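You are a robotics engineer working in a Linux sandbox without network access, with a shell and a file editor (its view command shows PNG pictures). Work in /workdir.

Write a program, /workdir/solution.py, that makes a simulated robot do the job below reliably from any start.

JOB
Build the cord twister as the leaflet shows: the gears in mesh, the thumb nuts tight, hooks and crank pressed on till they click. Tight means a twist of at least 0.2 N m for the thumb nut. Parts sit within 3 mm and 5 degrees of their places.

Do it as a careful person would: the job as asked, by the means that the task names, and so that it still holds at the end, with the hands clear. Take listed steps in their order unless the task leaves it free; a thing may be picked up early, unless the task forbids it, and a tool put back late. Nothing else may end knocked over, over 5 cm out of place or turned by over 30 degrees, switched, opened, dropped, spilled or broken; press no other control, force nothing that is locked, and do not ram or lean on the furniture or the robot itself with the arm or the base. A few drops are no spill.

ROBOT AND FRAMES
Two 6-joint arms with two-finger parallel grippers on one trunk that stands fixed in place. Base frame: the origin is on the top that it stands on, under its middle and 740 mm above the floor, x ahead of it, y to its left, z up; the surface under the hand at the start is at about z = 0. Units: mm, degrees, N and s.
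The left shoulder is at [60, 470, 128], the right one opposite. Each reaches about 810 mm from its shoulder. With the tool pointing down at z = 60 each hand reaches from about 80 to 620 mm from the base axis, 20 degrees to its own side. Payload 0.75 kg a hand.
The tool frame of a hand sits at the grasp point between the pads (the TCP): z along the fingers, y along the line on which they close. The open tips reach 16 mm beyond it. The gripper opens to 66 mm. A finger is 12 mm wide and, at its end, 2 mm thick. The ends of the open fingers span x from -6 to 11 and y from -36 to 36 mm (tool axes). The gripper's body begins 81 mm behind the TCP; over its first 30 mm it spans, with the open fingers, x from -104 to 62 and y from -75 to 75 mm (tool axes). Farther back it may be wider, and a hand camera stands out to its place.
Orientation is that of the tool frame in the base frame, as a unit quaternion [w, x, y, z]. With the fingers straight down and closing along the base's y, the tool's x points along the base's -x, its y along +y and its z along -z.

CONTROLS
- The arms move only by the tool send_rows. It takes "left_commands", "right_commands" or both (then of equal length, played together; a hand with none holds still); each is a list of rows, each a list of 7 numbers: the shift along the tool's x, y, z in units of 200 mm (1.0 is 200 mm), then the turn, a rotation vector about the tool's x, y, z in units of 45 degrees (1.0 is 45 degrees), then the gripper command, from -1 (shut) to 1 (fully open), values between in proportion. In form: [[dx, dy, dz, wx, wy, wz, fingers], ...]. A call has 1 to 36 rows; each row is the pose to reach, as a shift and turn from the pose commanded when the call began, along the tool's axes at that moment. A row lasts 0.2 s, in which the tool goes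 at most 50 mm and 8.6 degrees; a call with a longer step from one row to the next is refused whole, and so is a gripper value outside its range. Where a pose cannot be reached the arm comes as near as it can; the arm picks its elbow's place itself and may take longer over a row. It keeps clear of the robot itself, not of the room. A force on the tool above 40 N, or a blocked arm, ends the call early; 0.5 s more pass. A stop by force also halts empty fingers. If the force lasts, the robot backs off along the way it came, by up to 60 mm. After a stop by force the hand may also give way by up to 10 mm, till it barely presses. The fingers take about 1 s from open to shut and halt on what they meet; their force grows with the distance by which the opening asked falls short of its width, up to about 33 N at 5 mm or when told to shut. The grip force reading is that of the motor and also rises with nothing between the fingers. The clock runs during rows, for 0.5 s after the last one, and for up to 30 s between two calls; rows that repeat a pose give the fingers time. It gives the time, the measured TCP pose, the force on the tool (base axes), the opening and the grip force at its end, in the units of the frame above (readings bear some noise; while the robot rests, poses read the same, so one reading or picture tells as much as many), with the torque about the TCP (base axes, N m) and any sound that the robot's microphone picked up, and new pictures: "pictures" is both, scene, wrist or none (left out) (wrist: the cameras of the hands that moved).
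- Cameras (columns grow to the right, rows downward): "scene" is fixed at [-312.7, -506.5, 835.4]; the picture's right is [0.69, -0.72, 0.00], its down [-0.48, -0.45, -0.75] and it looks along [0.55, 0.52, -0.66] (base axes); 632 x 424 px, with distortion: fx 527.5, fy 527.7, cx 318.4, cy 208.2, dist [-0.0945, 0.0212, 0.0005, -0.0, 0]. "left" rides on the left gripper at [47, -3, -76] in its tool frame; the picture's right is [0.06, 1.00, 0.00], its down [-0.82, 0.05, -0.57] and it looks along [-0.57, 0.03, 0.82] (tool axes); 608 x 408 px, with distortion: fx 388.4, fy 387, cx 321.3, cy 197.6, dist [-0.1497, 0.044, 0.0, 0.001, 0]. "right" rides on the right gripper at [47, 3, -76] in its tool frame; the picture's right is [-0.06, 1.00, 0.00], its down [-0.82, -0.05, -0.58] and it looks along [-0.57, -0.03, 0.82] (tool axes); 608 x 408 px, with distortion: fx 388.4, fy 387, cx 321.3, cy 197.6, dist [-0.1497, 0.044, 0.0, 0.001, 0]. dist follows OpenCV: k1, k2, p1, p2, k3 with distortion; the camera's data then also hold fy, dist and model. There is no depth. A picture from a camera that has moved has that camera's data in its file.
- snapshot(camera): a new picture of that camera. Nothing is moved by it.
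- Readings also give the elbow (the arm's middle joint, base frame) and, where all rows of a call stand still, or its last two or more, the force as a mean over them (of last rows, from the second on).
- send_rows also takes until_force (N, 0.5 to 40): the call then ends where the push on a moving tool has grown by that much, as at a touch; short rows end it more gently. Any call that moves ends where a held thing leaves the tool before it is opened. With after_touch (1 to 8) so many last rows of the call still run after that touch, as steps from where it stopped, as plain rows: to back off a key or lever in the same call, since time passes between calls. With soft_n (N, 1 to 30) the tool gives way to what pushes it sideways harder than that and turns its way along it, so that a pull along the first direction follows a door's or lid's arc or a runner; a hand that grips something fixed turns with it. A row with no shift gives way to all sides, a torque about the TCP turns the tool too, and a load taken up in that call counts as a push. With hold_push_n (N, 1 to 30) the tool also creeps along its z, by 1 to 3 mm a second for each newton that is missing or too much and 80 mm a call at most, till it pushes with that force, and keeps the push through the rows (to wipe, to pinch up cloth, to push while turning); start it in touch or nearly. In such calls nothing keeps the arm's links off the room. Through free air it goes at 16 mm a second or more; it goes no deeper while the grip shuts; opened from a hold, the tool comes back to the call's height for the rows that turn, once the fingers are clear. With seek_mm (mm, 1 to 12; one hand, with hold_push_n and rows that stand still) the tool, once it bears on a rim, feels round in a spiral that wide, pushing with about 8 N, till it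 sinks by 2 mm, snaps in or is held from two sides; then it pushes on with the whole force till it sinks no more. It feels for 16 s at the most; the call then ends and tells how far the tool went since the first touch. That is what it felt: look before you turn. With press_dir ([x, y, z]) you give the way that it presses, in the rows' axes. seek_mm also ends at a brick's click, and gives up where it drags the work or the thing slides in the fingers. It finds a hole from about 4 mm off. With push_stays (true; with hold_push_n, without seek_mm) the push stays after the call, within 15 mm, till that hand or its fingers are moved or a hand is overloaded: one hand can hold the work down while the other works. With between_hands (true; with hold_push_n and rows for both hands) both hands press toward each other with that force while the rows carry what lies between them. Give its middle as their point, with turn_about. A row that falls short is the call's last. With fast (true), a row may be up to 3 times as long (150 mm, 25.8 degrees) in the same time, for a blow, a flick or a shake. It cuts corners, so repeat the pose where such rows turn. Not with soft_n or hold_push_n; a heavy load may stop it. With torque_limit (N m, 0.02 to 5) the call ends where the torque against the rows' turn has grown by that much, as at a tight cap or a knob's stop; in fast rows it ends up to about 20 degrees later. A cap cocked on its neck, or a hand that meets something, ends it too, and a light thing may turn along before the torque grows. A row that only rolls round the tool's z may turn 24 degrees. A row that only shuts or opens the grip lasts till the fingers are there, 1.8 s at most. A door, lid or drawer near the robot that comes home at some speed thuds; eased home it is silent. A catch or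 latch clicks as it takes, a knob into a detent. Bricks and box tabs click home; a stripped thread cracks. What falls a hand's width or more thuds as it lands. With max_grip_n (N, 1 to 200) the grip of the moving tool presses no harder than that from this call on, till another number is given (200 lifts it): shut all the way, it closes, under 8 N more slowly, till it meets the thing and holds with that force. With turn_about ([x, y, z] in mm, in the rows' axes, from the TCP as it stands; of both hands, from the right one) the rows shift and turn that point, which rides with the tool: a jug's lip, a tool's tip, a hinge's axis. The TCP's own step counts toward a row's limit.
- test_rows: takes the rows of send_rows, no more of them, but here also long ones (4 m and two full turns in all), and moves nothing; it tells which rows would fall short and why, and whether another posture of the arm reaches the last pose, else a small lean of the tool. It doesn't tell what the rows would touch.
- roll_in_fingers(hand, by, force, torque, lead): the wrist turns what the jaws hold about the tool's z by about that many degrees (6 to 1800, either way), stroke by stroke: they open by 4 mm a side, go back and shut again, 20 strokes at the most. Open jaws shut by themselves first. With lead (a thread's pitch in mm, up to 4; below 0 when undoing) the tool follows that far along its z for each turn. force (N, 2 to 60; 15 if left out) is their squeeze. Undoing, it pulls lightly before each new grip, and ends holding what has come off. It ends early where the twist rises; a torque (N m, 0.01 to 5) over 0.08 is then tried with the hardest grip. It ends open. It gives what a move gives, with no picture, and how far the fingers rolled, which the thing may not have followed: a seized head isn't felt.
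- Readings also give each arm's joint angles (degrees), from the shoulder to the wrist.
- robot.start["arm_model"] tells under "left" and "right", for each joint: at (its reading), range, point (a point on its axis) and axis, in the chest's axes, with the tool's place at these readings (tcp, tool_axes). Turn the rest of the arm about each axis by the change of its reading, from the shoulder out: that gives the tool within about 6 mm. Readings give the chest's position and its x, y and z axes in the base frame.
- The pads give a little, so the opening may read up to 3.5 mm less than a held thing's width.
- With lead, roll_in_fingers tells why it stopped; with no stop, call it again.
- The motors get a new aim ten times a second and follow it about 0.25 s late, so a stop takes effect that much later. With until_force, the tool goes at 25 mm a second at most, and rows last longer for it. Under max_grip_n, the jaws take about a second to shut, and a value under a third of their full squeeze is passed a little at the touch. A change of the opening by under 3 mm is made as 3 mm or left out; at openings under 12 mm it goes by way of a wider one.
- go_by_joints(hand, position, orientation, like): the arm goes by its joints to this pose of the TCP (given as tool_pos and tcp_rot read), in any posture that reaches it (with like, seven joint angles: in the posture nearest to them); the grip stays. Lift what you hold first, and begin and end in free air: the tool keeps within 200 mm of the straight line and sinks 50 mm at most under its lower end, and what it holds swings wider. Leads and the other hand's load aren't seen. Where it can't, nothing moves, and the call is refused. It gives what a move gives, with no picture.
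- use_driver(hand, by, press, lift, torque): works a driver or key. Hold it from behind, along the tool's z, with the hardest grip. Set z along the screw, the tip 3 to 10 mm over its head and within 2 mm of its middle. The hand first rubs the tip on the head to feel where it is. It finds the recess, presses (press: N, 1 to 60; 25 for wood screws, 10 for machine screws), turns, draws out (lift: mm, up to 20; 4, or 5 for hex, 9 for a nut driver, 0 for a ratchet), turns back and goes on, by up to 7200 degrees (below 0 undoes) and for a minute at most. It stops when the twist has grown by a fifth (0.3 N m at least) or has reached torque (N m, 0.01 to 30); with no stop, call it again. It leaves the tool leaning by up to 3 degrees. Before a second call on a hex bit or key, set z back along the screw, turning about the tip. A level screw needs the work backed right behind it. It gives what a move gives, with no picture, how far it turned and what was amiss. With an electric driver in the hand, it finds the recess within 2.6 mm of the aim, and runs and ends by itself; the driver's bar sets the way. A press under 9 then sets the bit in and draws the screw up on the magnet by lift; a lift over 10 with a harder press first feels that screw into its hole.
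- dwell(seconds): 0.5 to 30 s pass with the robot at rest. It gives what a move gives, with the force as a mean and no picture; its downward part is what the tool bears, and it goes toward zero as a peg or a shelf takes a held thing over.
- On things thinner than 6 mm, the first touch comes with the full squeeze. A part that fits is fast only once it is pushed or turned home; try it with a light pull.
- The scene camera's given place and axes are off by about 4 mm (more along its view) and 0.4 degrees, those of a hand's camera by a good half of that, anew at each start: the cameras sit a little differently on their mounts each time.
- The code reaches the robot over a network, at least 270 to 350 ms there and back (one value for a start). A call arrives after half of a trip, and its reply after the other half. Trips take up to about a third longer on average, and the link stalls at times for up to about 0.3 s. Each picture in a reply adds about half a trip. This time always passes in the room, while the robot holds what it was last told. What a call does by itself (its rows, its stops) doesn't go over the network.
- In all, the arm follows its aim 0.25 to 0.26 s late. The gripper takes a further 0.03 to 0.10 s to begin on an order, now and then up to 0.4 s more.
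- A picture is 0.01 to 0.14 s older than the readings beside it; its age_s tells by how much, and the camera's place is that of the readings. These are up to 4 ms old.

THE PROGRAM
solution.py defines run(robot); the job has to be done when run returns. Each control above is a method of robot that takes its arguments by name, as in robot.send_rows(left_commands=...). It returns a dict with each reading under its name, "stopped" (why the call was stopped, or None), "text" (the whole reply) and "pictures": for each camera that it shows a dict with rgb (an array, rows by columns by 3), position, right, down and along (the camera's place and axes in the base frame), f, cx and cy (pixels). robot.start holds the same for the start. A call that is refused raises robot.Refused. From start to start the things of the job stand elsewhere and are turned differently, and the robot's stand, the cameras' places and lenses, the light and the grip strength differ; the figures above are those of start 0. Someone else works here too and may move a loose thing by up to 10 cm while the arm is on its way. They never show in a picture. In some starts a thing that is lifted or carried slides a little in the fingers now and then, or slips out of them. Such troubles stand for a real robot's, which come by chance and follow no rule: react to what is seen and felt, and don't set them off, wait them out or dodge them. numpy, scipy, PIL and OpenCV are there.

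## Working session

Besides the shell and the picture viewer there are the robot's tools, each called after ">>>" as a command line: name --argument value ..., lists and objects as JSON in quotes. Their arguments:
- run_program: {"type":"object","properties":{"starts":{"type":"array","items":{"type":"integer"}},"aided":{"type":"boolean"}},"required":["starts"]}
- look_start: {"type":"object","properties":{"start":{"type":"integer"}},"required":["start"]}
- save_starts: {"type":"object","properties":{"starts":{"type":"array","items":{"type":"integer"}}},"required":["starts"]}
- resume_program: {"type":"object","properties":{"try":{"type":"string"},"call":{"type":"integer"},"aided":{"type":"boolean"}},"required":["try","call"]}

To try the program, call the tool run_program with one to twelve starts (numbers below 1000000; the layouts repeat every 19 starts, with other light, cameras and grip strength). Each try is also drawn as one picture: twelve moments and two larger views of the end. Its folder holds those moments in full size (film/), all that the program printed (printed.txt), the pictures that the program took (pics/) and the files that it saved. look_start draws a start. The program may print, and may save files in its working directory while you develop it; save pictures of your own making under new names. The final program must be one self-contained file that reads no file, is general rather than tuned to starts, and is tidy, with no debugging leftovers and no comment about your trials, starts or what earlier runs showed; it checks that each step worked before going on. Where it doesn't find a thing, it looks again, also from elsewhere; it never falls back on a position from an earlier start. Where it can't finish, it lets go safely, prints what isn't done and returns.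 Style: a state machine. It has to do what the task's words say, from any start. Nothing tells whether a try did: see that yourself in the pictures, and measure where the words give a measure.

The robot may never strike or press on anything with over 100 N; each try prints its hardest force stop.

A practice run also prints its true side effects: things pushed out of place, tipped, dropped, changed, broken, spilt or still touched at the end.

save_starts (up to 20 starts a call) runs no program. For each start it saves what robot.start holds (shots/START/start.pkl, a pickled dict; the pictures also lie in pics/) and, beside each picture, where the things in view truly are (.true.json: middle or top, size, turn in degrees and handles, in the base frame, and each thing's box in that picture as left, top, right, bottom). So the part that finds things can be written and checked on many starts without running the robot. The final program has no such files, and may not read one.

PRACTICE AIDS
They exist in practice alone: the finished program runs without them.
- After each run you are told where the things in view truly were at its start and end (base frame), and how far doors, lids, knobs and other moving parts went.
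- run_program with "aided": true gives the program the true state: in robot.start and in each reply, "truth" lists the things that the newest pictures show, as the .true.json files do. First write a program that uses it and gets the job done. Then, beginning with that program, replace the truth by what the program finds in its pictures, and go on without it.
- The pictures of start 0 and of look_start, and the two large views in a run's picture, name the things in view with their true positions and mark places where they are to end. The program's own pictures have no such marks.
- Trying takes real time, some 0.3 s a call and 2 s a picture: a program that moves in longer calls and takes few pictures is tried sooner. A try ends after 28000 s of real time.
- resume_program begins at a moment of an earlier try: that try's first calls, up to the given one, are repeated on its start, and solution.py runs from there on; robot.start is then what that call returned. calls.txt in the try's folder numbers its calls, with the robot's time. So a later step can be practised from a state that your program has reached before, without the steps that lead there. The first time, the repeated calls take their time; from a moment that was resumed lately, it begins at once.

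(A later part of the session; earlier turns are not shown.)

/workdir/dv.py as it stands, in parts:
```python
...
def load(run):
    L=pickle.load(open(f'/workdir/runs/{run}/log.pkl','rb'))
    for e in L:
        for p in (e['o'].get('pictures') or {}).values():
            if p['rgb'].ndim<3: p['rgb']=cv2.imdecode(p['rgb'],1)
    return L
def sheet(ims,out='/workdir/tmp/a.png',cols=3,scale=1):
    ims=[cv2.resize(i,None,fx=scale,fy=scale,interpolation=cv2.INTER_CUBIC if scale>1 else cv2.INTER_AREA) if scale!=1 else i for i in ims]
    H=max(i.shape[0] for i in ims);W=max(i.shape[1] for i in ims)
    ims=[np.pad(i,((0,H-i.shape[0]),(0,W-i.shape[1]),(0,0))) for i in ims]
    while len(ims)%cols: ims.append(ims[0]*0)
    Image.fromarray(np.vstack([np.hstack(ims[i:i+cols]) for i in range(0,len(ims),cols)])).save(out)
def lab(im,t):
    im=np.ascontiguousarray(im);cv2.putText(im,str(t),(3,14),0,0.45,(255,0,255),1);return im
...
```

```bash
cd /workdir; R=runs/031_start3; cut -c1-150 $R/notes.txt | sed -n '151,330p' | grep -v -e ' nut 0\.[789]' -e SCREW | head -170
```

```text
468  shut [ 0.09  0.26  0.25 -0.04 -0.09 -0.3 ] 24.6 0.1
469  stroke 328.4633647759282 657.5177950215234 0.1 2.5
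474  shut [ 0.09 -0.4  -0.39  0.05 -0.49  0.15] 25.0 0.11
475  stroke 329.3031843979813 986.8209794195047 0.07 0.8
481  shut [ 0.31 -1.23 -0.54 -0.03 -0.57  0.32] 23.4 0.08
482  stroke 329.31929121852386 1316.1402706380286 0.08 -0.5
487  shut [-0.05  1.54 -0.44  0.78 -0.53 -0.41] 24.3 0.08
488  stroke 329.25838706562774 1645.3986577036562 0.14 -0.4
495  shut [ 0.18 -1.51 -0.14  0.37 -0.47 -0.17] 24.6 0.08
496  stroke 328.7044202869445 1974.1030779906007 0.08 -0.4
500  shut [ 0.07  0.25  0.55  0.84 -0.29  0.25] 25.0 0.1
501  stroke 269.29852357430127 2243.401601564902 -0.22 1.4
501 TIGHTEN 11 left nut t=1134
510  shut [ 0.33  0.35 -1.78 -0.39  0.23  0.13] 23.7 0.06
515  twists [0.   0.33 0.29 0.31 0.28 0.2 ]
517 CHECK 11 left nut t=1159
518  base 0.73 n353 [ 2.08 -2.55 -0.63  0.01  0.05 -1.1 ] n027
518  built nut 0.57 n23 [ 0.85 -0.21 -0.1   0.1   0.12  0.21] n028
518 CHOOSE 12 left nut t=1167
518 REACH_NUT 12 left  t=1167
527  shut [-0.2   0.5  -1.8   0.13 -0.1   0.29] 24.3 0.04
528  stroke 5.7806197728056645 5.7806197728056645 -0.25 -1.4
528 TIGHTEN 12 left  t=1190
533  shut [-0.06  0.08 -0.41 -0.23  0.15 -0.09] 24.6 0.09
543  twists [0.   0.25 0.2  0.26 0.19 0.13 0.   0.04 0.   0.3  0.42]
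545 CHECK 12 left  t=1215
546  base 0.67 n297 [ 1.75 -2.   -0.19  0.1   0.09 -0.09] n029
546 CHOOSE 13 left  t=1223
546 REACH_NUT 13 left  t=1223
554  shut [-0.1   0.85 -1.92  0.33  0.09  0.04] 25.0 0.04
555  stroke 33.66535979070525 33.66535979070525 -0.07 -1.9
555 TIGHTEN 13 left  t=1244
562  shut [-0.11  1.    1.45  0.08  0.13  0.01] 25.0 0.06
570  twists [ 0.    0.21  0.19  0.12  0.1  -0.04  0.11  0.35  0.38]
572 CHECK 13 left  t=1269
573  base 0.67 n316 [ 1.09 -1.33 -0.6   0.06  0.06 -0.03] n030
573  built nut 0.60 n28 [ 0.85  0.79 -0.83 -0.05  0.09 -0.19] n031
573 CHOOSE 14 left  t=1276
573 REACH_NUT 14 left  t=1276
581  shut [-0.01  0.96 -2.55 -0.07  0.08  0.03] 23.4 0.09
582  stroke 4.3982148939957995 4.3982148939957995 -0.33 0.3
582 TIGHTEN 14 left  t=1297
587  shut [ 0.14 -0.54 -0.79 -0.38 -0.26 -0.33] 23.4 0.1
590  twists [0.   0.16 0.34 0.52]
592 CHECK 14 left  t=1311
593  base 0.71 n324 [ 0.69 -1.53 -0.68 -0.02  0.07 -0.08] n032
594  base 0.73 n281 [ 0.8   0.18 -1.42 -0.08  0.08  0.05] n033
594  built nut 1.00 n32 [ 0.67 -0.66  1.64 -0.14 -0.12 -0.34] 
594 CHOOSE 15 left  t=1323
594 PLAN 15 left hook t=1323
594  choice left [0, 20, 0] 30 False
594 LOCATE 15 left hook t=1323
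595  relook hook 0.68 [452.36 147.67   7.57] moved [ 0.53 -0.2  -0.13] tilt 88.5 n034
595 GRASP 15 left hook t=1329
597  relook hook 0.74 [452.15 147.2    6.92] moved [-0.22 -0.47 -0.64] tilt 90.4 n035
600  gripped 14.7 [-0.33  0.61 -0.96  0.07 -0.03  0.13]
601  hold 0.86 n75 [ 0.18  0.02 -0.3   0.26  0.26 -1.15] gap 14.7 n036
601 PUT_DOWN 15 left hook t=1339
603  hold 0.84 n70 [ 0.15 -0.02 -0.1   0.17  0.51 -0.08] gap 14.7 n037
606  put [260.05 319.38   8.69] [ 0.05 -0.62 -0.44 -0.17  0.14  0.16]
608 PLAN 15 left hook t=1359
608  choice left [180, 50, 0.0] 30 True
608 LOCATE 15 left hook t=1359
610  relook hook 0.69 [259.4  316.51   7.16] moved [-0.64 -2.87 -1.53] tilt 89.1 n038
610 GRASP 15 left hook t=1370
612  relook hook 0.73 [259.55 317.46   8.52] moved [0.14 0.95 1.37] tilt 88.0 n039
615  gripped 14.7 [-0.57  0.15 -0.09 -0.08  0.17 -0.1 ]
616  hold 0.64 n45 [-0.65  0.14  0.03  0.16 -0.36  0.81] gap 14.7 n040
616 CARRY 15 left hook t=1381
618  hold 0.74 n58 [ 0.02 -0.   -0.13  0.12  1.32  0.91] gap 14.7 n041
618  base 0.84 n225 [-0.4  -0.21 -1.71  0.05  0.02 -0.04] n042
618 INSERT 15 left hook t=1391
622  over [-0.1   0.53 -0.34  0.3   0.29 -0.06]
623  down 48.0 48.31451027514696 [-0.13 -0.08] 1.2
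624  down 44.5 47.53266303789827 [ 0.06 -0.19] 4.8
625  push 7 [-0.03 -0.15 -0.76] 10.4 False
626  push 10 [ 0.17 -0.17 -0.83] 12.1 False
627  push 13 [ 0.27 -0.18 -1.23] 11.9 True
630 CHECK 15 left hook t=1408
631  base 0.67 n327 [-0.86 -0.07 -0.75  0.04  0.06  0.21] n043
631  built hook 0.69 n66 [-0.73 -0.02  0.16 -0.28 -0.13  3.22] 
631 CHOOSE 16 left hook t=1413
631 PLAN 16 left hook t=1413
631  choice left [180, 0, 0] 30 False
631 LOCATE 16 left hook t=1413
632  relook hook 0.69 [428.08  63.93   6.34] moved [ 0.62 -1.13 -0.52] tilt 86.2 n044
632 GRASP 16 left hook t=1417
634  relook hook 0.69 [428.06  64.27   5.99] moved [-0.02  0.34 -0.35] tilt 88.5 n045
637  gripped 15.0 [ 0.    0.32 -0.79  0.05 -0.01  0.  ]
638  hold 0.53 n104 [-2.4   0.12  3.78  0.1   1.39  0.58] gap 15.0 n046
638 PUT_DOWN 16 left hook t=1428
639  hold 0.55 n113 [ 1.93 -0.24 -2.47  0.37  2.02 -1.25] gap 15.0 n047
642  put [261.57 318.75   8.43] [ 1.57 -1.25 -1.25  0.01 -0.27 -0.05]
644 PLAN 16 left hook t=1445
644  choice left [180, 50, 0.0] 30 True
644 LOCATE 16 left hook t=1445
645  relook hook 0.52 [260.93 315.86   8.58] moved [-0.64 -2.88  0.15] tilt 89.2 n048
645 GRASP 16 left hook t=1448
647  relook hook 0.64 [259.94 318.39   8.74] moved [-0.98  2.52  0.17] tilt 89.0 n049
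652  gripped 15.0 [-0.11  0.57 -0.03 -0.35 -0.32  0.03]
653  hold 0.69 n42 [-0.48  0.01 -0.31  0.4   0.85  1.19] gap 15.0 n050
653 CARRY 16 left hook t=1462
655  hold 0.68 n42 [ 0.04 -0.02  0.04  0.12  0.11 -0.13] gap 15.0 n051
655  base 0.74 n245 [ 0.18 -0.07 -0.83  0.25 -0.    0.19] n052
655 INSERT 16 left hook t=1472
658  over [ 0.18  0.34  1.24 -0.09  0.03 -0.1 ]
659  down 48.0 47.855597525226884 [-0.68 -0.44] 4.6
660  down 44.5 47.7518000515001 [-0.98 -0.73] 8.4
661  push 7 [-0.02 -0.18 -0.22] 13.6 False
662  push 10 [ 0.19  0.23 -0.91] 14.9 True
665 CHECK 16 left hook t=1486
666  base 0.66 n367 [ 0.25 -0.09 -0.47  0.03  0.04 -0.16] n053
666  built hook 0.63 n60 [ -0.17  -0.65  -0.04  -0.4   -0.36 -11.71] 
666 CHOOSE 17 left hook t=1491
666 PLAN 17 left hook t=1491
666  TROUBLE Trouble the hook cannot be taken 
666  choice left [180, 50, 0.0] 30 True
666 RECOVER 17 left hook t=1491
666 SEEK 17 left hook t=1491
670  found [(array([ 410.85, -143.88,    5.53]), np.float64(0.5706280496069397))]
670 PLAN 17 right hook t=1509
670  TROUBLE Trouble the hook cannot be taken 
670  choice right [180, 50, 0.0] 30 True
670 RECOVER 17 right hook t=1509
670 SEEK 17 right hook t=1509
673  found [(array([ 410.7 , -143.61,    8.19]), np.float64(0.4958263092065909))]
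673 PLAN 17 right hook t=1524
673  TROUBLE Trouble the hook cannot be taken 
673  choice right [180, 50, 0.0] 30 True
673 RECOVER 17 right hook t=1524
673 SEEK 17 right hook t=1524
676  found [(array([369.03, -44.51,   5.46]), np.float64(0.715294603524229))]
676 PLAN 17 right hook t=1540
676  TROUBLE Trouble the hook cannot be taken 
676  choice right [180, 50, 0.0] 30 True
676 RECOVER 17 right hook t=1540
676 SEEK 17 right hook t=1540
680  found [(array([ 407.14, -142.6 ,    6.03]), np.float64(0.736703366739158))]
680 SURVEY 17 left hook t=1556
717  things [('peg board', [371.0, -136.0, 11.0], 0.87), ('roll', [400.0, -306.0, 48.0], 0.67), ('crank', [490.0, -182.0, 8.0], 0.89), ('hook', [409.0
717  cpu 8.5
717 CHOOSE 17 right  t=1720
717 PLAN 17 right hook t=1720
717  TROUBLE Trouble the hook cannot be taken 
717  choice right [180, 50, 0.0] 30 True
717 RECOVER 17 right hook t=1720
717 SEEK 17 right hook t=1720
720  found [(array([370.93, -43.95,   6.64]), np.float64(0.6343517329910141))]
720 PLAN 17 right hook t=1741
720  TROUBLE Trouble the hook cannot be taken 
720  choice right [180, 50, 0.0] 30 True
720 RECOVER 17 right hook t=1741
720 SEEK 17 right hook t=1741
724  found [(array([ 406.99, -143.06,    5.42]), np.float64(0.6556203801606394))]
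724 SURVEY 17 left hook t=1757
Traceback (most recent call last):
```

```bash
cd /workdir; R=runs/031_start3; tail -32 $R/notes.txt | cut -c1-150 | head -24; PYTHONPATH=$PYTHONPATH:. python3 - <<'E'
from dv import *
L=load('031_start3')
for e in L[-4:]:
    o=e['o'];print(e['name'],list(e['args']),len(e['args'].get('right_commands',e['args'].get('left_commands',[]))),o['left_tool_pos'],o['left_joint angles'],o['right_tool_pos'],o['right_joint angles'],o['stopped'],[k for k in o if 'reach' in k])
for i in range(304-246,312-246):
    o=L[i]['o'];print(i+246,len(L[i]['args']['left_commands']),o['left_tool_pos'],o['left_joint angles'][-1],o['left_finger_gap'],o['left_ft_force'],o['left_torque'],o['stopped'],[(t['centre'],t['yaw']) for t in o['truth'] if t['name'] in('twister base',)])
ims=[lab(L[i-246]['o']['pictures'][k]['rgb'][::-1,::-1].copy(),i) for i in (304,310,668,669,670,672) for k in L[i-246]['o'].get('pictures',{})]
sheet(ims,cols=3,scale=0.85)
E
```

```text
    new = Job.attempt(s, inner)
  File "solution.py", line 1183, in attempt
    return state()
  File "solution.py", line 1904, in inner
    try: return state()
                ~~~~~^^
  File "solution.py", line 1437, in survey
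    shots += self.view_from(viewpoint(self.base[:3, 3] + Z * 10, distance, yaw + swing, slant)
                            for distance, yaw, slant in BASE_VIEWS[arm.side])
  File "solution.py", line 1317, in view_from
    yield arm.look()
          ~~~~~~~~^^
  File "solution.py", line 596, in look
    return Shot(self, self.reply["pictures"][self.side])
  File "solution.py", line 693, in __init__
    self.arm, self.joints, self.tool = arm, arm.joints, arm.pose
                                                        ^^^^^^^^
  File "solution.py", line 583, in pose
    return true_pose(self.side, self.joints, self.errors)
  File "solution.py", line 548, in true_pose
    return forward(side, joints + joint_errors(side, joints, errors)) @ frame(errors[11:14], turn(errors[14:]))
                                  ~~~~~~~~~~~~^^^^^^^^^^^^^^^^^^^^^^
  File "solution.py", line 544, in joint_errors
    return errors[:6] + np.r_[0, errors[6:11]] * weight_torques(side, joints)
send_rows ['right_commands', 'pictures'] 9 [254.9, 448.6, 198.3] [4.2, -30.0, 0.0, 123.8, 2.0, 87.7, 3.9] [377.8, -146.9, 237.7] [39.8, 14.9, 0.0, 69.6, 12.9, 90.3, -71.3] None []
send_rows ['right_commands', 'pictures'] 17 [254.8, 448.7, 198.3] [4.1, -30.0, 0.0, 123.8, 2.0, 87.7, 3.9] [161.3, -29.2, 232.6] [78.4, 15.3, 0.0, 69.0, -3.0, 90.9, 26.0] None []
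send_rows ['right_commands', 'pictures'] 12 [254.9, 448.7, 198.4] [4.1, -30.0, 0.0, 123.8, 2.0, 87.7, 3.9] [281.3, -45.2, 112.8] [58.6, 15.5, 0.0, 94.0, 11.5, 54.1, -39.2] None []
send_rows ['right_commands', 'pictures'] 12 [254.9, 448.7, 198.4] [4.1, -30.0, 0.0, 123.8, 2.0, 87.7, 3.9] [428.3, -58.0, 194.0] [43.2, 52.2, 0.0, 13.6, 15.2, 112.5, -82.1] None []
304 16 [262.4, 231.8, 62.5] 164.4 38.4 [0.0, 0.3, -0.9] [-0.03, 0.07, -0.08] None [([272.0, 141.0, 29.0], -85.0)]
305 2 [262.2, 232.8, 62.5] 165.0 38.4 [0.6, 0.6, 0.3] [-0.1, -0.02, -0.04] None [([272.0, 141.0, 29.0], -85.0)]
306 2 [262.1, 232.8, 62.6] 164.5 38.4 [-0.6, 0.3, -1.0] [-0.06, -0.04, 0.1] None [([272.0, 141.0, 29.0], -85.0)]
307 2 [262.1, 232.8, 62.6] 164.4 25.0 [0.4, 1.0, -0.6] [-0.06, -0.01, 0.15] None [([272.0, 141.0, 29.0], -85.0)]
308 16 [269.8, 228.3, 65.4] -155.7 0.0 [2.7, -1.8, 0.6] [0.0, 0.07, -0.04] stopped in row 15 (left hand): the held thing left the tool; the commanded pose is now the measured one [([268.0, 144.0, 29.0], -82.0)]
309 2 [270.0, 228.1, 65.3] -155.3 38.1 [1.0, -0.5, -0.1] [0.05, 0.09, -0.05] None [([268.0, 144.0, 29.0], -82.0)]
310 15 [266.7, 229.8, 64.8] 164.4 38.1 [-3.5, 3.7, 0.4] [0.01, 0.04, -0.06] None [([282.0, 113.0, 29.0], -88.0)]
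311 4 [266.8, 229.6, 107.7] 164.5 38.1 [-1.2, -0.7, -4.2] [0.0, -0.06, 0.06] None [([282.0, 113.0, 29.0], -88.0)]
```

View /workdir/tmp/a.png

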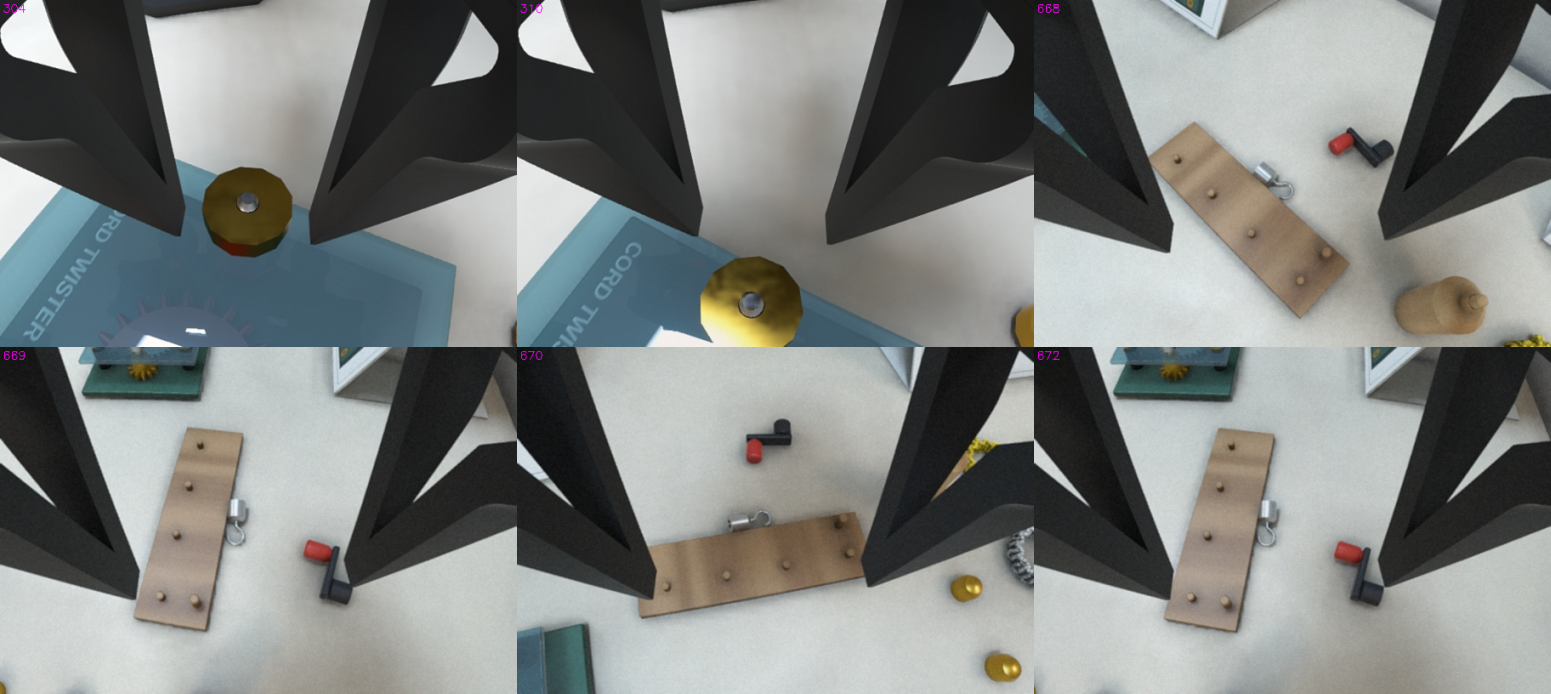

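```bash
cd /workdir && ls && wc -l src/*.py dev/*.py && cat build.py && cat src/a_geometry.py src/b_vision.py
```

```text
__pycache__
build.py
core.py
dev
devlib.py
dv.py
pics
runs
shots
solution.py
src
start0
tmp
vis0.py
   128 src/a_geometry.py
   300 src/b_vision.py
    82 src/c_shapes.py
   216 src/d_arm.py
   213 src/e_things.py
   166 src/f_plan.py
   693 src/g_job.py
   135 dev/devhead.py
     2 dev/e2.py
    14 dev/e3.py
    32 dev/e4.py
    25 dev/e5.py
    25 dev/e6.py
    19 dev/e7.py
    52 dev/exp1.py
     2 dev/full.py
  2104 total
import sys,glob
parts=sorted(glob.glob('/workdir/src/[a-z]_*.py'))
txt='\n'.join(open(p).read().rstrip('\n')+'\n' for p in parts)
open('/workdir/core.py','w').write(txt)
if len(sys.argv)>1:
    tail='' if sys.argv[1]=='final' else '\n\n'+open('/workdir/dev/devhead.py').read()+'\n'+open(sys.argv[1]).read()
    open('/workdir/solution.py','w').write(txt+tail)
import collections
import itertools

import cv2
import numpy as np
from scipy.spatial.transform import Rotation

cv2.setNumThreads(1)

# ---------------------------------------------------------------------------
# Frames and arm kinematics (mm, degrees)
# ---------------------------------------------------------------------------

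X, Y, Z = np.eye(3)
DOWN = np.diag([-1.0, 1.0, -1.0])
SHOULDER = {"left": np.array([60.0, 470.0, 128.0]), "right": np.array([60.0, -470.0, 128.0])}
UPPER_ARM, FOREARM, HAND = np.array([60.0, 0.0, 300.0]), 300.0, 200.0
JOINT_LOW = np.array([-170.0, -100.0, 16.0, -165.0, 18.0, -168.0])
JOINT_HIGH = np.array([170.0, 67.0, 174.0, 165.0, 122.0, 168.0])


def turn(vector):
    """Rotation matrix of a rotation vector in degrees."""
    return cv2.Rodrigues(np.radians(np.asarray(vector, float)))[0]


def turn_of(matrix):
    return np.degrees(Rotation.from_matrix(matrix[:3, :3]).as_rotvec())


def frame(place=(0, 0, 0), rotation=None):
    pose = np.eye(4)
    pose[:3, 3] = place
    if rotation is not None:
        pose[:3, :3] = rotation
    return pose


def flat(place, yaw=0.0):
    return frame(place, turn(Z * yaw))


def inv(pose):
    return frame(-pose[:3, :3].T @ pose[:3, 3], pose[:3, :3].T)


def apply(pose, points):
    return np.asarray(points, float) @ pose[:3, :3].T + pose[:3, 3]


def shifted(pose, by):
    return frame(pose[:3, 3] + by, pose[:3, :3])


def nudged(pose, step):
    """The pose shifted by step[:3] and turned about its own origin by step[3:], in outer axes."""
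    return frame(pose[:3, 3] + step[:3], turn(step[3:]) @ pose[:3, :3])


def step_between(old, new):
    return np.r_[new[:3, 3] - old[:3, 3], turn_of(new[:3, :3] @ old[:3, :3].T)]


def wrap(angle, period=360.0):
    return (angle + period / 2) % period - period / 2


def heading(vector):
    return np.degrees(np.arctan2(vector[1], vector[0]))


def towards(angle):
    return np.array([np.cos(np.radians(angle)), np.sin(np.radians(angle)), 0.0])


def norm(vector):
    return np.linalg.norm(vector, axis=-1)


def unit(vector):
    return vector / (norm(vector)[..., None] + 1e-12)


def tilt_of(pose):
    return np.degrees(np.arccos(np.clip(pose[2, 2], -1, 1)))


def hand_turn(yaw, pitch=0.0):
    """Fingers down with the camera looking towards yaw; a positive pitch lowers the camera's side."""
    return turn(Z * yaw) @ turn(-Y * pitch) @ DOWN


def chain(side, joints):
    """Tool pose, and a point on each joint's axis with that axis."""
    waist = turn(Z * joints[0])
    upper = waist @ turn(Y * joints[1])
    fore = upper @ turn(Y * joints[2])
    roll = fore @ turn(Z * joints[3])
    tool = roll @ turn(Y * joints[4]) @ turn(Z * joints[5])
    elbow = SHOULDER[side] + upper @ UPPER_ARM
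    wrist = elbow + fore[:, 2] * FOREARM
    points = np.array([SHOULDER[side], SHOULDER[side], elbow, wrist, wrist, wrist])
    axes = np.array([Z, waist[:, 1], waist[:, 1], fore[:, 2], roll[:, 1], tool[:, 2]])
    return frame(wrist + tool[:, 2] * HAND, tool), points, axes


def forward(side, joints):
    return chain(side, joints)[0]


def inverse(side, pose):
    """Elbow-up joint angles of a tool pose, or None where the arm is too short."""
    wrist = pose[:3, 3] - pose[:3, 2] * HAND - SHOULDER[side]
    span, upper = norm(wrist), norm(UPPER_ARM)
    if not 30 < span < upper + FOREARM - 0.5:
        return None
    slope = np.degrees(np.arctan2(norm(wrist[:2]), wrist[2]))
    rise = np.degrees(np.arccos((upper ** 2 + span ** 2 - FOREARM ** 2) / (2 * upper * span)))
    drop = np.degrees(np.arccos((FOREARM ** 2 + span ** 2 - upper ** 2) / (2 * FOREARM * span)))
    shoulder = slope - rise - np.degrees(np.arctan2(UPPER_ARM[0], UPPER_ARM[2]))
    rest = (turn(Z * heading(wrist)) @ turn(Y * (slope + drop))).T @ pose[:3, :3]
    return np.array([heading(wrist), shoulder, slope + drop - shoulder, heading(rest[:, 2]), tilt_of(rest),
                     heading([-rest[2, 0], rest[2, 1]])])


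def within_limits(joints):
    return joints is not None and bool(np.all((joints > JOINT_LOW) & (joints < JOINT_HIGH)))


# ---------------------------------------------------------------------------
# Pictures, and fitting the outline of a known shape to them
# ---------------------------------------------------------------------------


class View:
    """One picture with its lens and the pose of its camera."""

    def __init__(self, picture, camera, fingers=()):
        self.image = cv2.GaussianBlur(picture["rgb"].astype(np.float32), (0, 0), 0.6)
        self.focal = np.array([picture["f"], picture.get("fy", picture["f"])], float)
        self.centre = np.array([picture["cx"], picture["cy"]], float)
        self.dist = np.array(picture.get("dist", np.zeros(5)), float)
        self.camera, self.cache = camera, {}
        self.hidden = np.zeros(self.image.shape[:2], np.uint8)
        for corners in fingers:
            cv2.fillConvexPoly(self.hidden, cv2.convexHull(np.int32(self.pixels(corners))), 1)

    @property
    def eye(self):
        return self.camera[:3, 3]

    def pixels(self, points):
        seen = (np.asarray(points, float) - self.eye) @ self.camera[:3, :3]
        depth = np.maximum(seen[..., 2], 1.0)
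        x, y = seen[..., 0] / depth, seen[..., 1] / depth
        k1, k2, p1, p2, k3 = self.dist
        r = np.minimum(x * x + y * y, 1.5)
        gain = 1 + r * (k1 + r * (k2 + r * k3))
        x, y = np.clip(x, -30, 30), np.clip(y, -30, 30)
        bent = [x * gain + 2 * p1 * x * y + p2 * (r + 2 * x * x), y * gain + p1 * (r + 2 * y * y) + 2 * p2 * x * y]
        return np.stack(bent, -1) * self.focal + self.centre

    def rays(self, pixels):
        pixels = np.asarray(pixels, float)
        lens = np.array([[self.focal[0], 0, self.centre[0]], [0, self.focal[1], self.centre[1]], [0, 0, 1]])
        plain = cv2.undistortPoints(pixels.reshape(-1, 1, 2), lens, self.dist)[:, 0]
        return (np.c_[plain, np.ones(len(plain))] @ self.camera[:3, :3].T).reshape(pixels.shape[:-1] + (3,))

    def at_height(self, pixels, z):
        ray = self.rays(pixels)
        return self.eye + ray * (z - self.eye[2]) / np.minimum(ray[..., 2:], -1e-3)

    def inside(self, pixels, margin=2):
        rows, columns = self.hidden.shape
        u, v = pixels[..., 0], pixels[..., 1]
        return (u > margin) & (u < columns - 1 - margin) & (v > margin) & (v < rows - 1 - margin)

    def lookup(self, table, pixels):
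        rows, columns = self.hidden.shape
        return table[np.clip(np.round(pixels[..., 1]).astype(int), 0, rows - 1),
                     np.clip(np.round(pixels[..., 0]).astype(int), 0, columns - 1)]

    def clear(self, pixels):
        return self.inside(pixels) & (self.lookup(self.hidden, pixels) == 0)

    def covered(self, solids):
        """Mask of where these solids are seen."""
        mask = np.zeros_like(self.hidden)
        for solid in solids:
            ahead = solid.corners[(solid.corners - self.eye) @ self.camera[:3, 2] > 20]
            if len(ahead):
                cv2.fillConvexPoly(mask, cv2.convexHull(np.int32(np.clip(self.pixels(ahead), -5000, 5000))), 1)
        return mask > 0

    def colours(self, pixels, image=None):
        grid = np.float32(pixels if pixels.ndim == 3 else pixels[None])
        found = cv2.remap(self.image if image is None else image, grid[..., 0], grid[..., 1], cv2.INTER_LINEAR,
                          borderMode=cv2.BORDER_REPLICATE)
        return found if pixels.ndim == 3 else found[0]


def level(colour):
    return (colour[..., 0] + colour[..., 1] + colour[..., 2]) / 3 + 20


def yellowness(colour):
    return ((colour[..., 0] + colour[..., 1]) / 2 - colour[..., 2]) / level(colour)


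def redness(colour):
    return (colour[..., 0] - colour[..., 1]) / level(colour)


def greenness(colour):
    return (colour[..., 1] - colour[..., 0]) / level(colour)


def blueness(colour):
    return (colour[..., 2] - colour[..., 0]) / level(colour)


def lightness(colour):
    return np.log(level(colour))


def darkness(colour):
    return -lightness(colour)


# For each paint: what falls when its outline is crossed outwards (None: any change), and by how much at least.
PAINTS = {"green": (greenness, 0.07), "yellow": (yellowness, 0.12), "red": (redness, 0.12),
          "black": (darkness, 0.16), "white": (None, 0.035), "steel": (None, 0.05), "glass": (blueness, 0.035),
          "wood": (yellowness, 0.08), "finger": (darkness, 0.25)}


class Solid:
    """A convex piece of a thing. Its outline is measured in pictures if it has a paint."""

    def __init__(self, corners, paint=None, weight=1.0, hides=True):
        self.corners, self.paint, self.weight, self.hides = np.asarray(corners, float), paint, weight, hides

    def moved(self, pose, weight=1.0):
        return Solid(apply(pose, self.corners), self.paint, self.weight * weight, self.hides)


def ring(radius, z, count=32, at=(0, 0)):
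    angle = np.arange(count) * 2 * np.pi / count
    return np.c_[at[0] + radius * np.cos(angle), at[1] + radius * np.sin(angle), np.full(count, float(z))]


def drum(paint, *rings, at=(0, 0), **options):
    """A round convex piece through rings of (radius, height)."""
    return Solid(np.vstack([ring(radius, z, at=at) for radius, z in rings]), paint, **options)


def block(paint, xs, ys, zs, **options):
    return Solid([(x, y, z) for x in xs for y in ys for z in zs], paint, **options)


def outline(view, solids, pose, others=(), spacing=3.0):
    """Points on the visible outline of a thing: place in its frame, outward direction in the picture, paint, weight."""
    placed = [solid.moved(pose) for solid in solids] + list(others)
    hulls = []
    tops = np.full(view.hidden.shape, -1e3, np.float32)
    paints = np.full(view.hidden.shape, -1, np.int8)
    names = list(PAINTS)
    for solid in placed:
        pixels = view.pixels(solid.corners)
        order = cv2.convexHull(np.float32(pixels), returnPoints=False)[:, 0]
        hulls.append((order, pixels[order]))
    for index in np.argsort([solid.corners[:, 2].max() for solid in placed]):
        solid = placed[index]
        if solid.hides:
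            polygon = np.int32(np.round(np.clip(hulls[index][1], -3000, 3000) * 16))
            cv2.fillConvexPoly(tops, polygon, float(solid.corners[:, 2].max()), shift=4)
            cv2.fillConvexPoly(paints, polygon, names.index(solid.paint) if solid.paint else 99, shift=4)
    found = []
    for solid, (order, polygon) in zip(solids, hulls):
        if not solid.paint or not solid.weight:
            continue
        ends = solid.corners[np.r_[order, order[0]]]
        run = np.r_[0, np.cumsum(norm(np.roll(polygon, -1, 0) - polygon))]
        marks = np.arange(spacing / 2, run[-1], max(spacing, run[-1] / 260))
        edge = np.searchsorted(run, marks, "right") - 1
        share = (marks - run[edge]) / (run[edge + 1] - run[edge])
        along = ends[edge + 1] - ends[edge]
        found.append(np.c_[ends[edge] + along * share[:, None], unit(along),
                           np.tile([names.index(solid.paint), solid.weight, solid.hides], (len(edge), 1))])
    found = np.vstack(found)
    points = apply(pose, found[:, :3])
    pixels = view.pixels(points)
    along = unit(view.pixels(points + 0.05 * found[:, 3:6] @ pose[:3, :3].T) - pixels)
    normals = np.c_[along[:, 1], -along[:, 0]]
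    outer, inner = pixels + 2.0 * normals, pixels - 1.5 * normals
    keep = view.clear(pixels + 3 * normals) & view.clear(pixels - 3 * normals)
    keep &= (view.lookup(tops, outer) < points[:, 2] + 0.5) & (view.lookup(paints, outer) != found[:, 6])
    keep &= np.where(found[:, 8] > 0, view.lookup(paints, inner) == found[:, 6],
                     view.lookup(tops, inner) < points[:, 2] + 0.5)
    return found[keep, :3], normals[keep], found[keep, 6].astype(int), found[keep, 7]


def find_edges(view, pixels, normals, paints, reach):
    """Offset of the best edge along each normal, and whether there is one."""
    steps = np.arange(-reach - 3, reach + 3.01, 0.5)
    lines = pixels[:, None] + normals[:, None] * steps[None, :, None]
    colours = view.colours(lines)
    fall = np.zeros((len(pixels), len(steps) - 12))
    for index, (measure, least) in enumerate(PAINTS.values()):
        mine = paints == index
        if not mine.any():
            continue
        before, after = colours[mine, 3:-9], colours[mine, 9:-3]
        if measure is None:
            fall[mine] = norm(before - after) / (0.87 * (level(before) + level(after))) / least
        else:
            fall[mine] = (measure(before) - measure(after)) / least
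    fall *= view.clear(lines[:, 3:-9]) & view.clear(lines[:, 9:-3])
    best = (fall * (1 - 0.4 * (steps[6:-6] / reach) ** 2)).argmax(1)
    rows = np.arange(len(pixels))
    window = colours[rows[:, None], best[:, None] + np.arange(13)]
    change = window[:, 1:4].mean(1) - window[:, 9:12].mean(1)
    slope = np.maximum((-np.diff(window, axis=1) * change[:, None]).sum(-1), 0) ** 2
    slope *= np.exp(-0.5 * ((np.arange(12) - 5.5) / 5) ** 2)
    fine = (slope * (np.arange(12) - 5.5) / 2).sum(1) / (slope.sum(1) + 1e-9)
    return steps[best + 6] + fine, fall[rows, best] > 1


class Fit:
    """The pose of a thing that best explains the edges in some views.

    spread is the doubt about the guess, as six figures (shift and turn) or as a covariance, in the axes and about
    the origin of the guess. support is the share of the expected outline that lies on an edge.
    """

    def __init__(self, views, solids, guess, spread, reaches=(10, 6, 3, 2), others=()):
        spread = np.asarray(spread, float)
        prior = np.diag(1 / spread ** 2) if spread.ndim == 1 else np.linalg.inv(spread)
        self.pose, self.step, self.support, self.count = guess, np.zeros(6), 0.0, 0
        self.evidence, self.doubt = np.zeros((6, 6)), np.linalg.inv(prior)
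        for reach in reaches:
            edges, expected = [], 0.0
            for view in views:
                points, normals, paints, weights = outline(view, solids, self.pose, others)
                if len(points):
                    pixels = view.pixels(apply(self.pose, points))
                    offsets, good = find_edges(view, pixels, normals, paints, reach)
                    found = pixels + normals * offsets[:, None]
                    edges.append((view, points[good], normals[good], found[good], weights[good]))
                    expected += weights.sum()
            if sum(len(edge[1]) for edge in edges) < 6:
                self.support, self.count = 0.0, 0
                return
            weights = np.concatenate([edge[4] for edge in edges])
            for attempt in range(4):
                misses = self._misses(edges, guess, self.step)
                if attempt == 0:
                    slopes = np.array([self._misses(edges, guess, self.step + 0.01 * axis) - misses
                                       for axis in np.eye(6)]).T / 0.01
                trust = weights / (1 + (misses / max(0.6, reach / (2 + attempt))) ** 2) ** 2
                self.evidence = slopes.T @ (slopes * trust[:, None])
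                self.step -= np.linalg.solve(self.evidence + prior, slopes.T @ (trust * misses) + prior @ self.step)
            self.pose = guess @ frame(self.step[:3], turn(self.step[3:]))
            near = abs(self._misses(edges, guess, self.step)) < 1.0
            self.support, self.count = weights[near].sum() / expected, int(near.sum())
        self.doubt = np.linalg.inv(self.evidence + prior)

    @staticmethod
    def _misses(edges, guess, step):
        pose = guess @ frame(step[:3], turn(step[3:]))
        return np.concatenate([((view.pixels(apply(pose, points)) - found) * normals).sum(1)
                               for view, points, normals, found, _ in edges])



def scan(views, solids, poses, reach, others=()):
    """The one of some poses whose outline lies best on edges when it is slid up to reach mm over the table."""
    steps = np.linspace(-reach, reach, 2 * int(min(reach / 0.8, 12)) + 1)
    shifts = np.stack(np.meshgrid(steps, steps, [0.0]), -1).reshape(-1, 3)
    best, best_score = poses[0], -1.0
    for pose in poses:
        score, expected = np.zeros(len(shifts)), 4.0
        for view in views:
            points, normals, paints, weights = outline(view, solids, pose, others)
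            every = slice(None, None, 1 + len(points) // 100)
            points, normals, paints, weights = apply(pose, points[every]), normals[every], paints[every], weights[every]
            pixels = view.pixels(points)
            slides = [view.pixels(points + axis) - pixels for axis in (X, Y)]
            pixels = pixels + shifts[:, None, :1] * slides[0] + shifts[:, None, 1:2] * slides[1]
            for index in np.unique(paints):
                mine = paints == index
                slope = view.colours(pixels[:, mine], paint_slopes(view, index))
                fall = -(slope * normals[mine]).sum(-1)
                fall = abs(fall) if list(PAINTS.values())[index][0] is None else np.maximum(fall, 0)
                score += (fall / (fall + 1.5) * (fall / (norm(slope) + 1e-6)) ** 2) @ weights[mine]
            expected += weights.sum()
        if score.max() / expected > best_score:
            best, best_score = shifted(pose, shifts[score.argmax()]), score.max() / expected
    return best, best_score


def paint_slopes(view, index):
    if index not in view.cache:
        measure, least = list(PAINTS.values())[index]
        values = cv2.GaussianBlur((measure or lightness)(view.image) / least, (0, 0), 0.8)
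        slopes = np.dstack([cv2.Sobel(values, cv2.CV_32F, 1, 0), cv2.Sobel(values, cv2.CV_32F, 0, 1)]) / 2
        slopes[cv2.dilate(view.hidden, np.ones((5, 5))) > 0] = 0
        slopes[[0, -1]] = slopes[:, [0, -1]] = 0
        view.cache[index] = slopes
    return view.cache[index]


def tint(view, name):
    """Mask of one of the kit's colours, or of fine grey detail."""
    if name not in view.cache:
        image, shown = view.image, view.hidden == 0
        gold, red, light = (image[..., 1] - image[..., 2]) / level(image), redness(image), lightness(image)
        grey = cv2.erode(np.uint8((abs(red) < 0.13) & (abs(gold) < 0.15) & shown), np.ones((3, 3))) > 0
        dark = (light < np.percentile(light[shown], 75) - 0.7) & (abs(red) < 0.2) & (gold < 0.15)
        slope = np.hypot(cv2.Sobel(light, cv2.CV_32F, 1, 0), cv2.Sobel(light, cv2.CV_32F, 0, 1)) / 8
        wood = (red > 0.14) & (red < 0.5) & (gold > 0.1) & (gold < 0.42)
        disc = cv2.getStructuringElement(cv2.MORPH_ELLIPSE, (41, 41))
        shaded = cv2.morphologyEx(cv2.blur(light, (3, 3)), cv2.MORPH_BLACKHAT, disc) > 0.2
        on_wood = cv2.morphologyEx(np.uint8(wood), cv2.MORPH_CLOSE, disc) > 0
        masks = {"yellow": (gold > 0.36) & (red > -0.05) & (red < 0.5), "red": red > 0.55, "wood": wood, "dark": dark,
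                 "green": (red < -0.15) & (gold > 0.02), "busy": grey & ~dark & (slope > 0.025),
                 "steel": grey & ~dark & ((slope > 0.025) | shaded | on_wood), "rough": (slope > 0.025) | dark}
        view.cache.update({key: mask & shown for key, mask in masks.items()})
    return view.cache[name]
```

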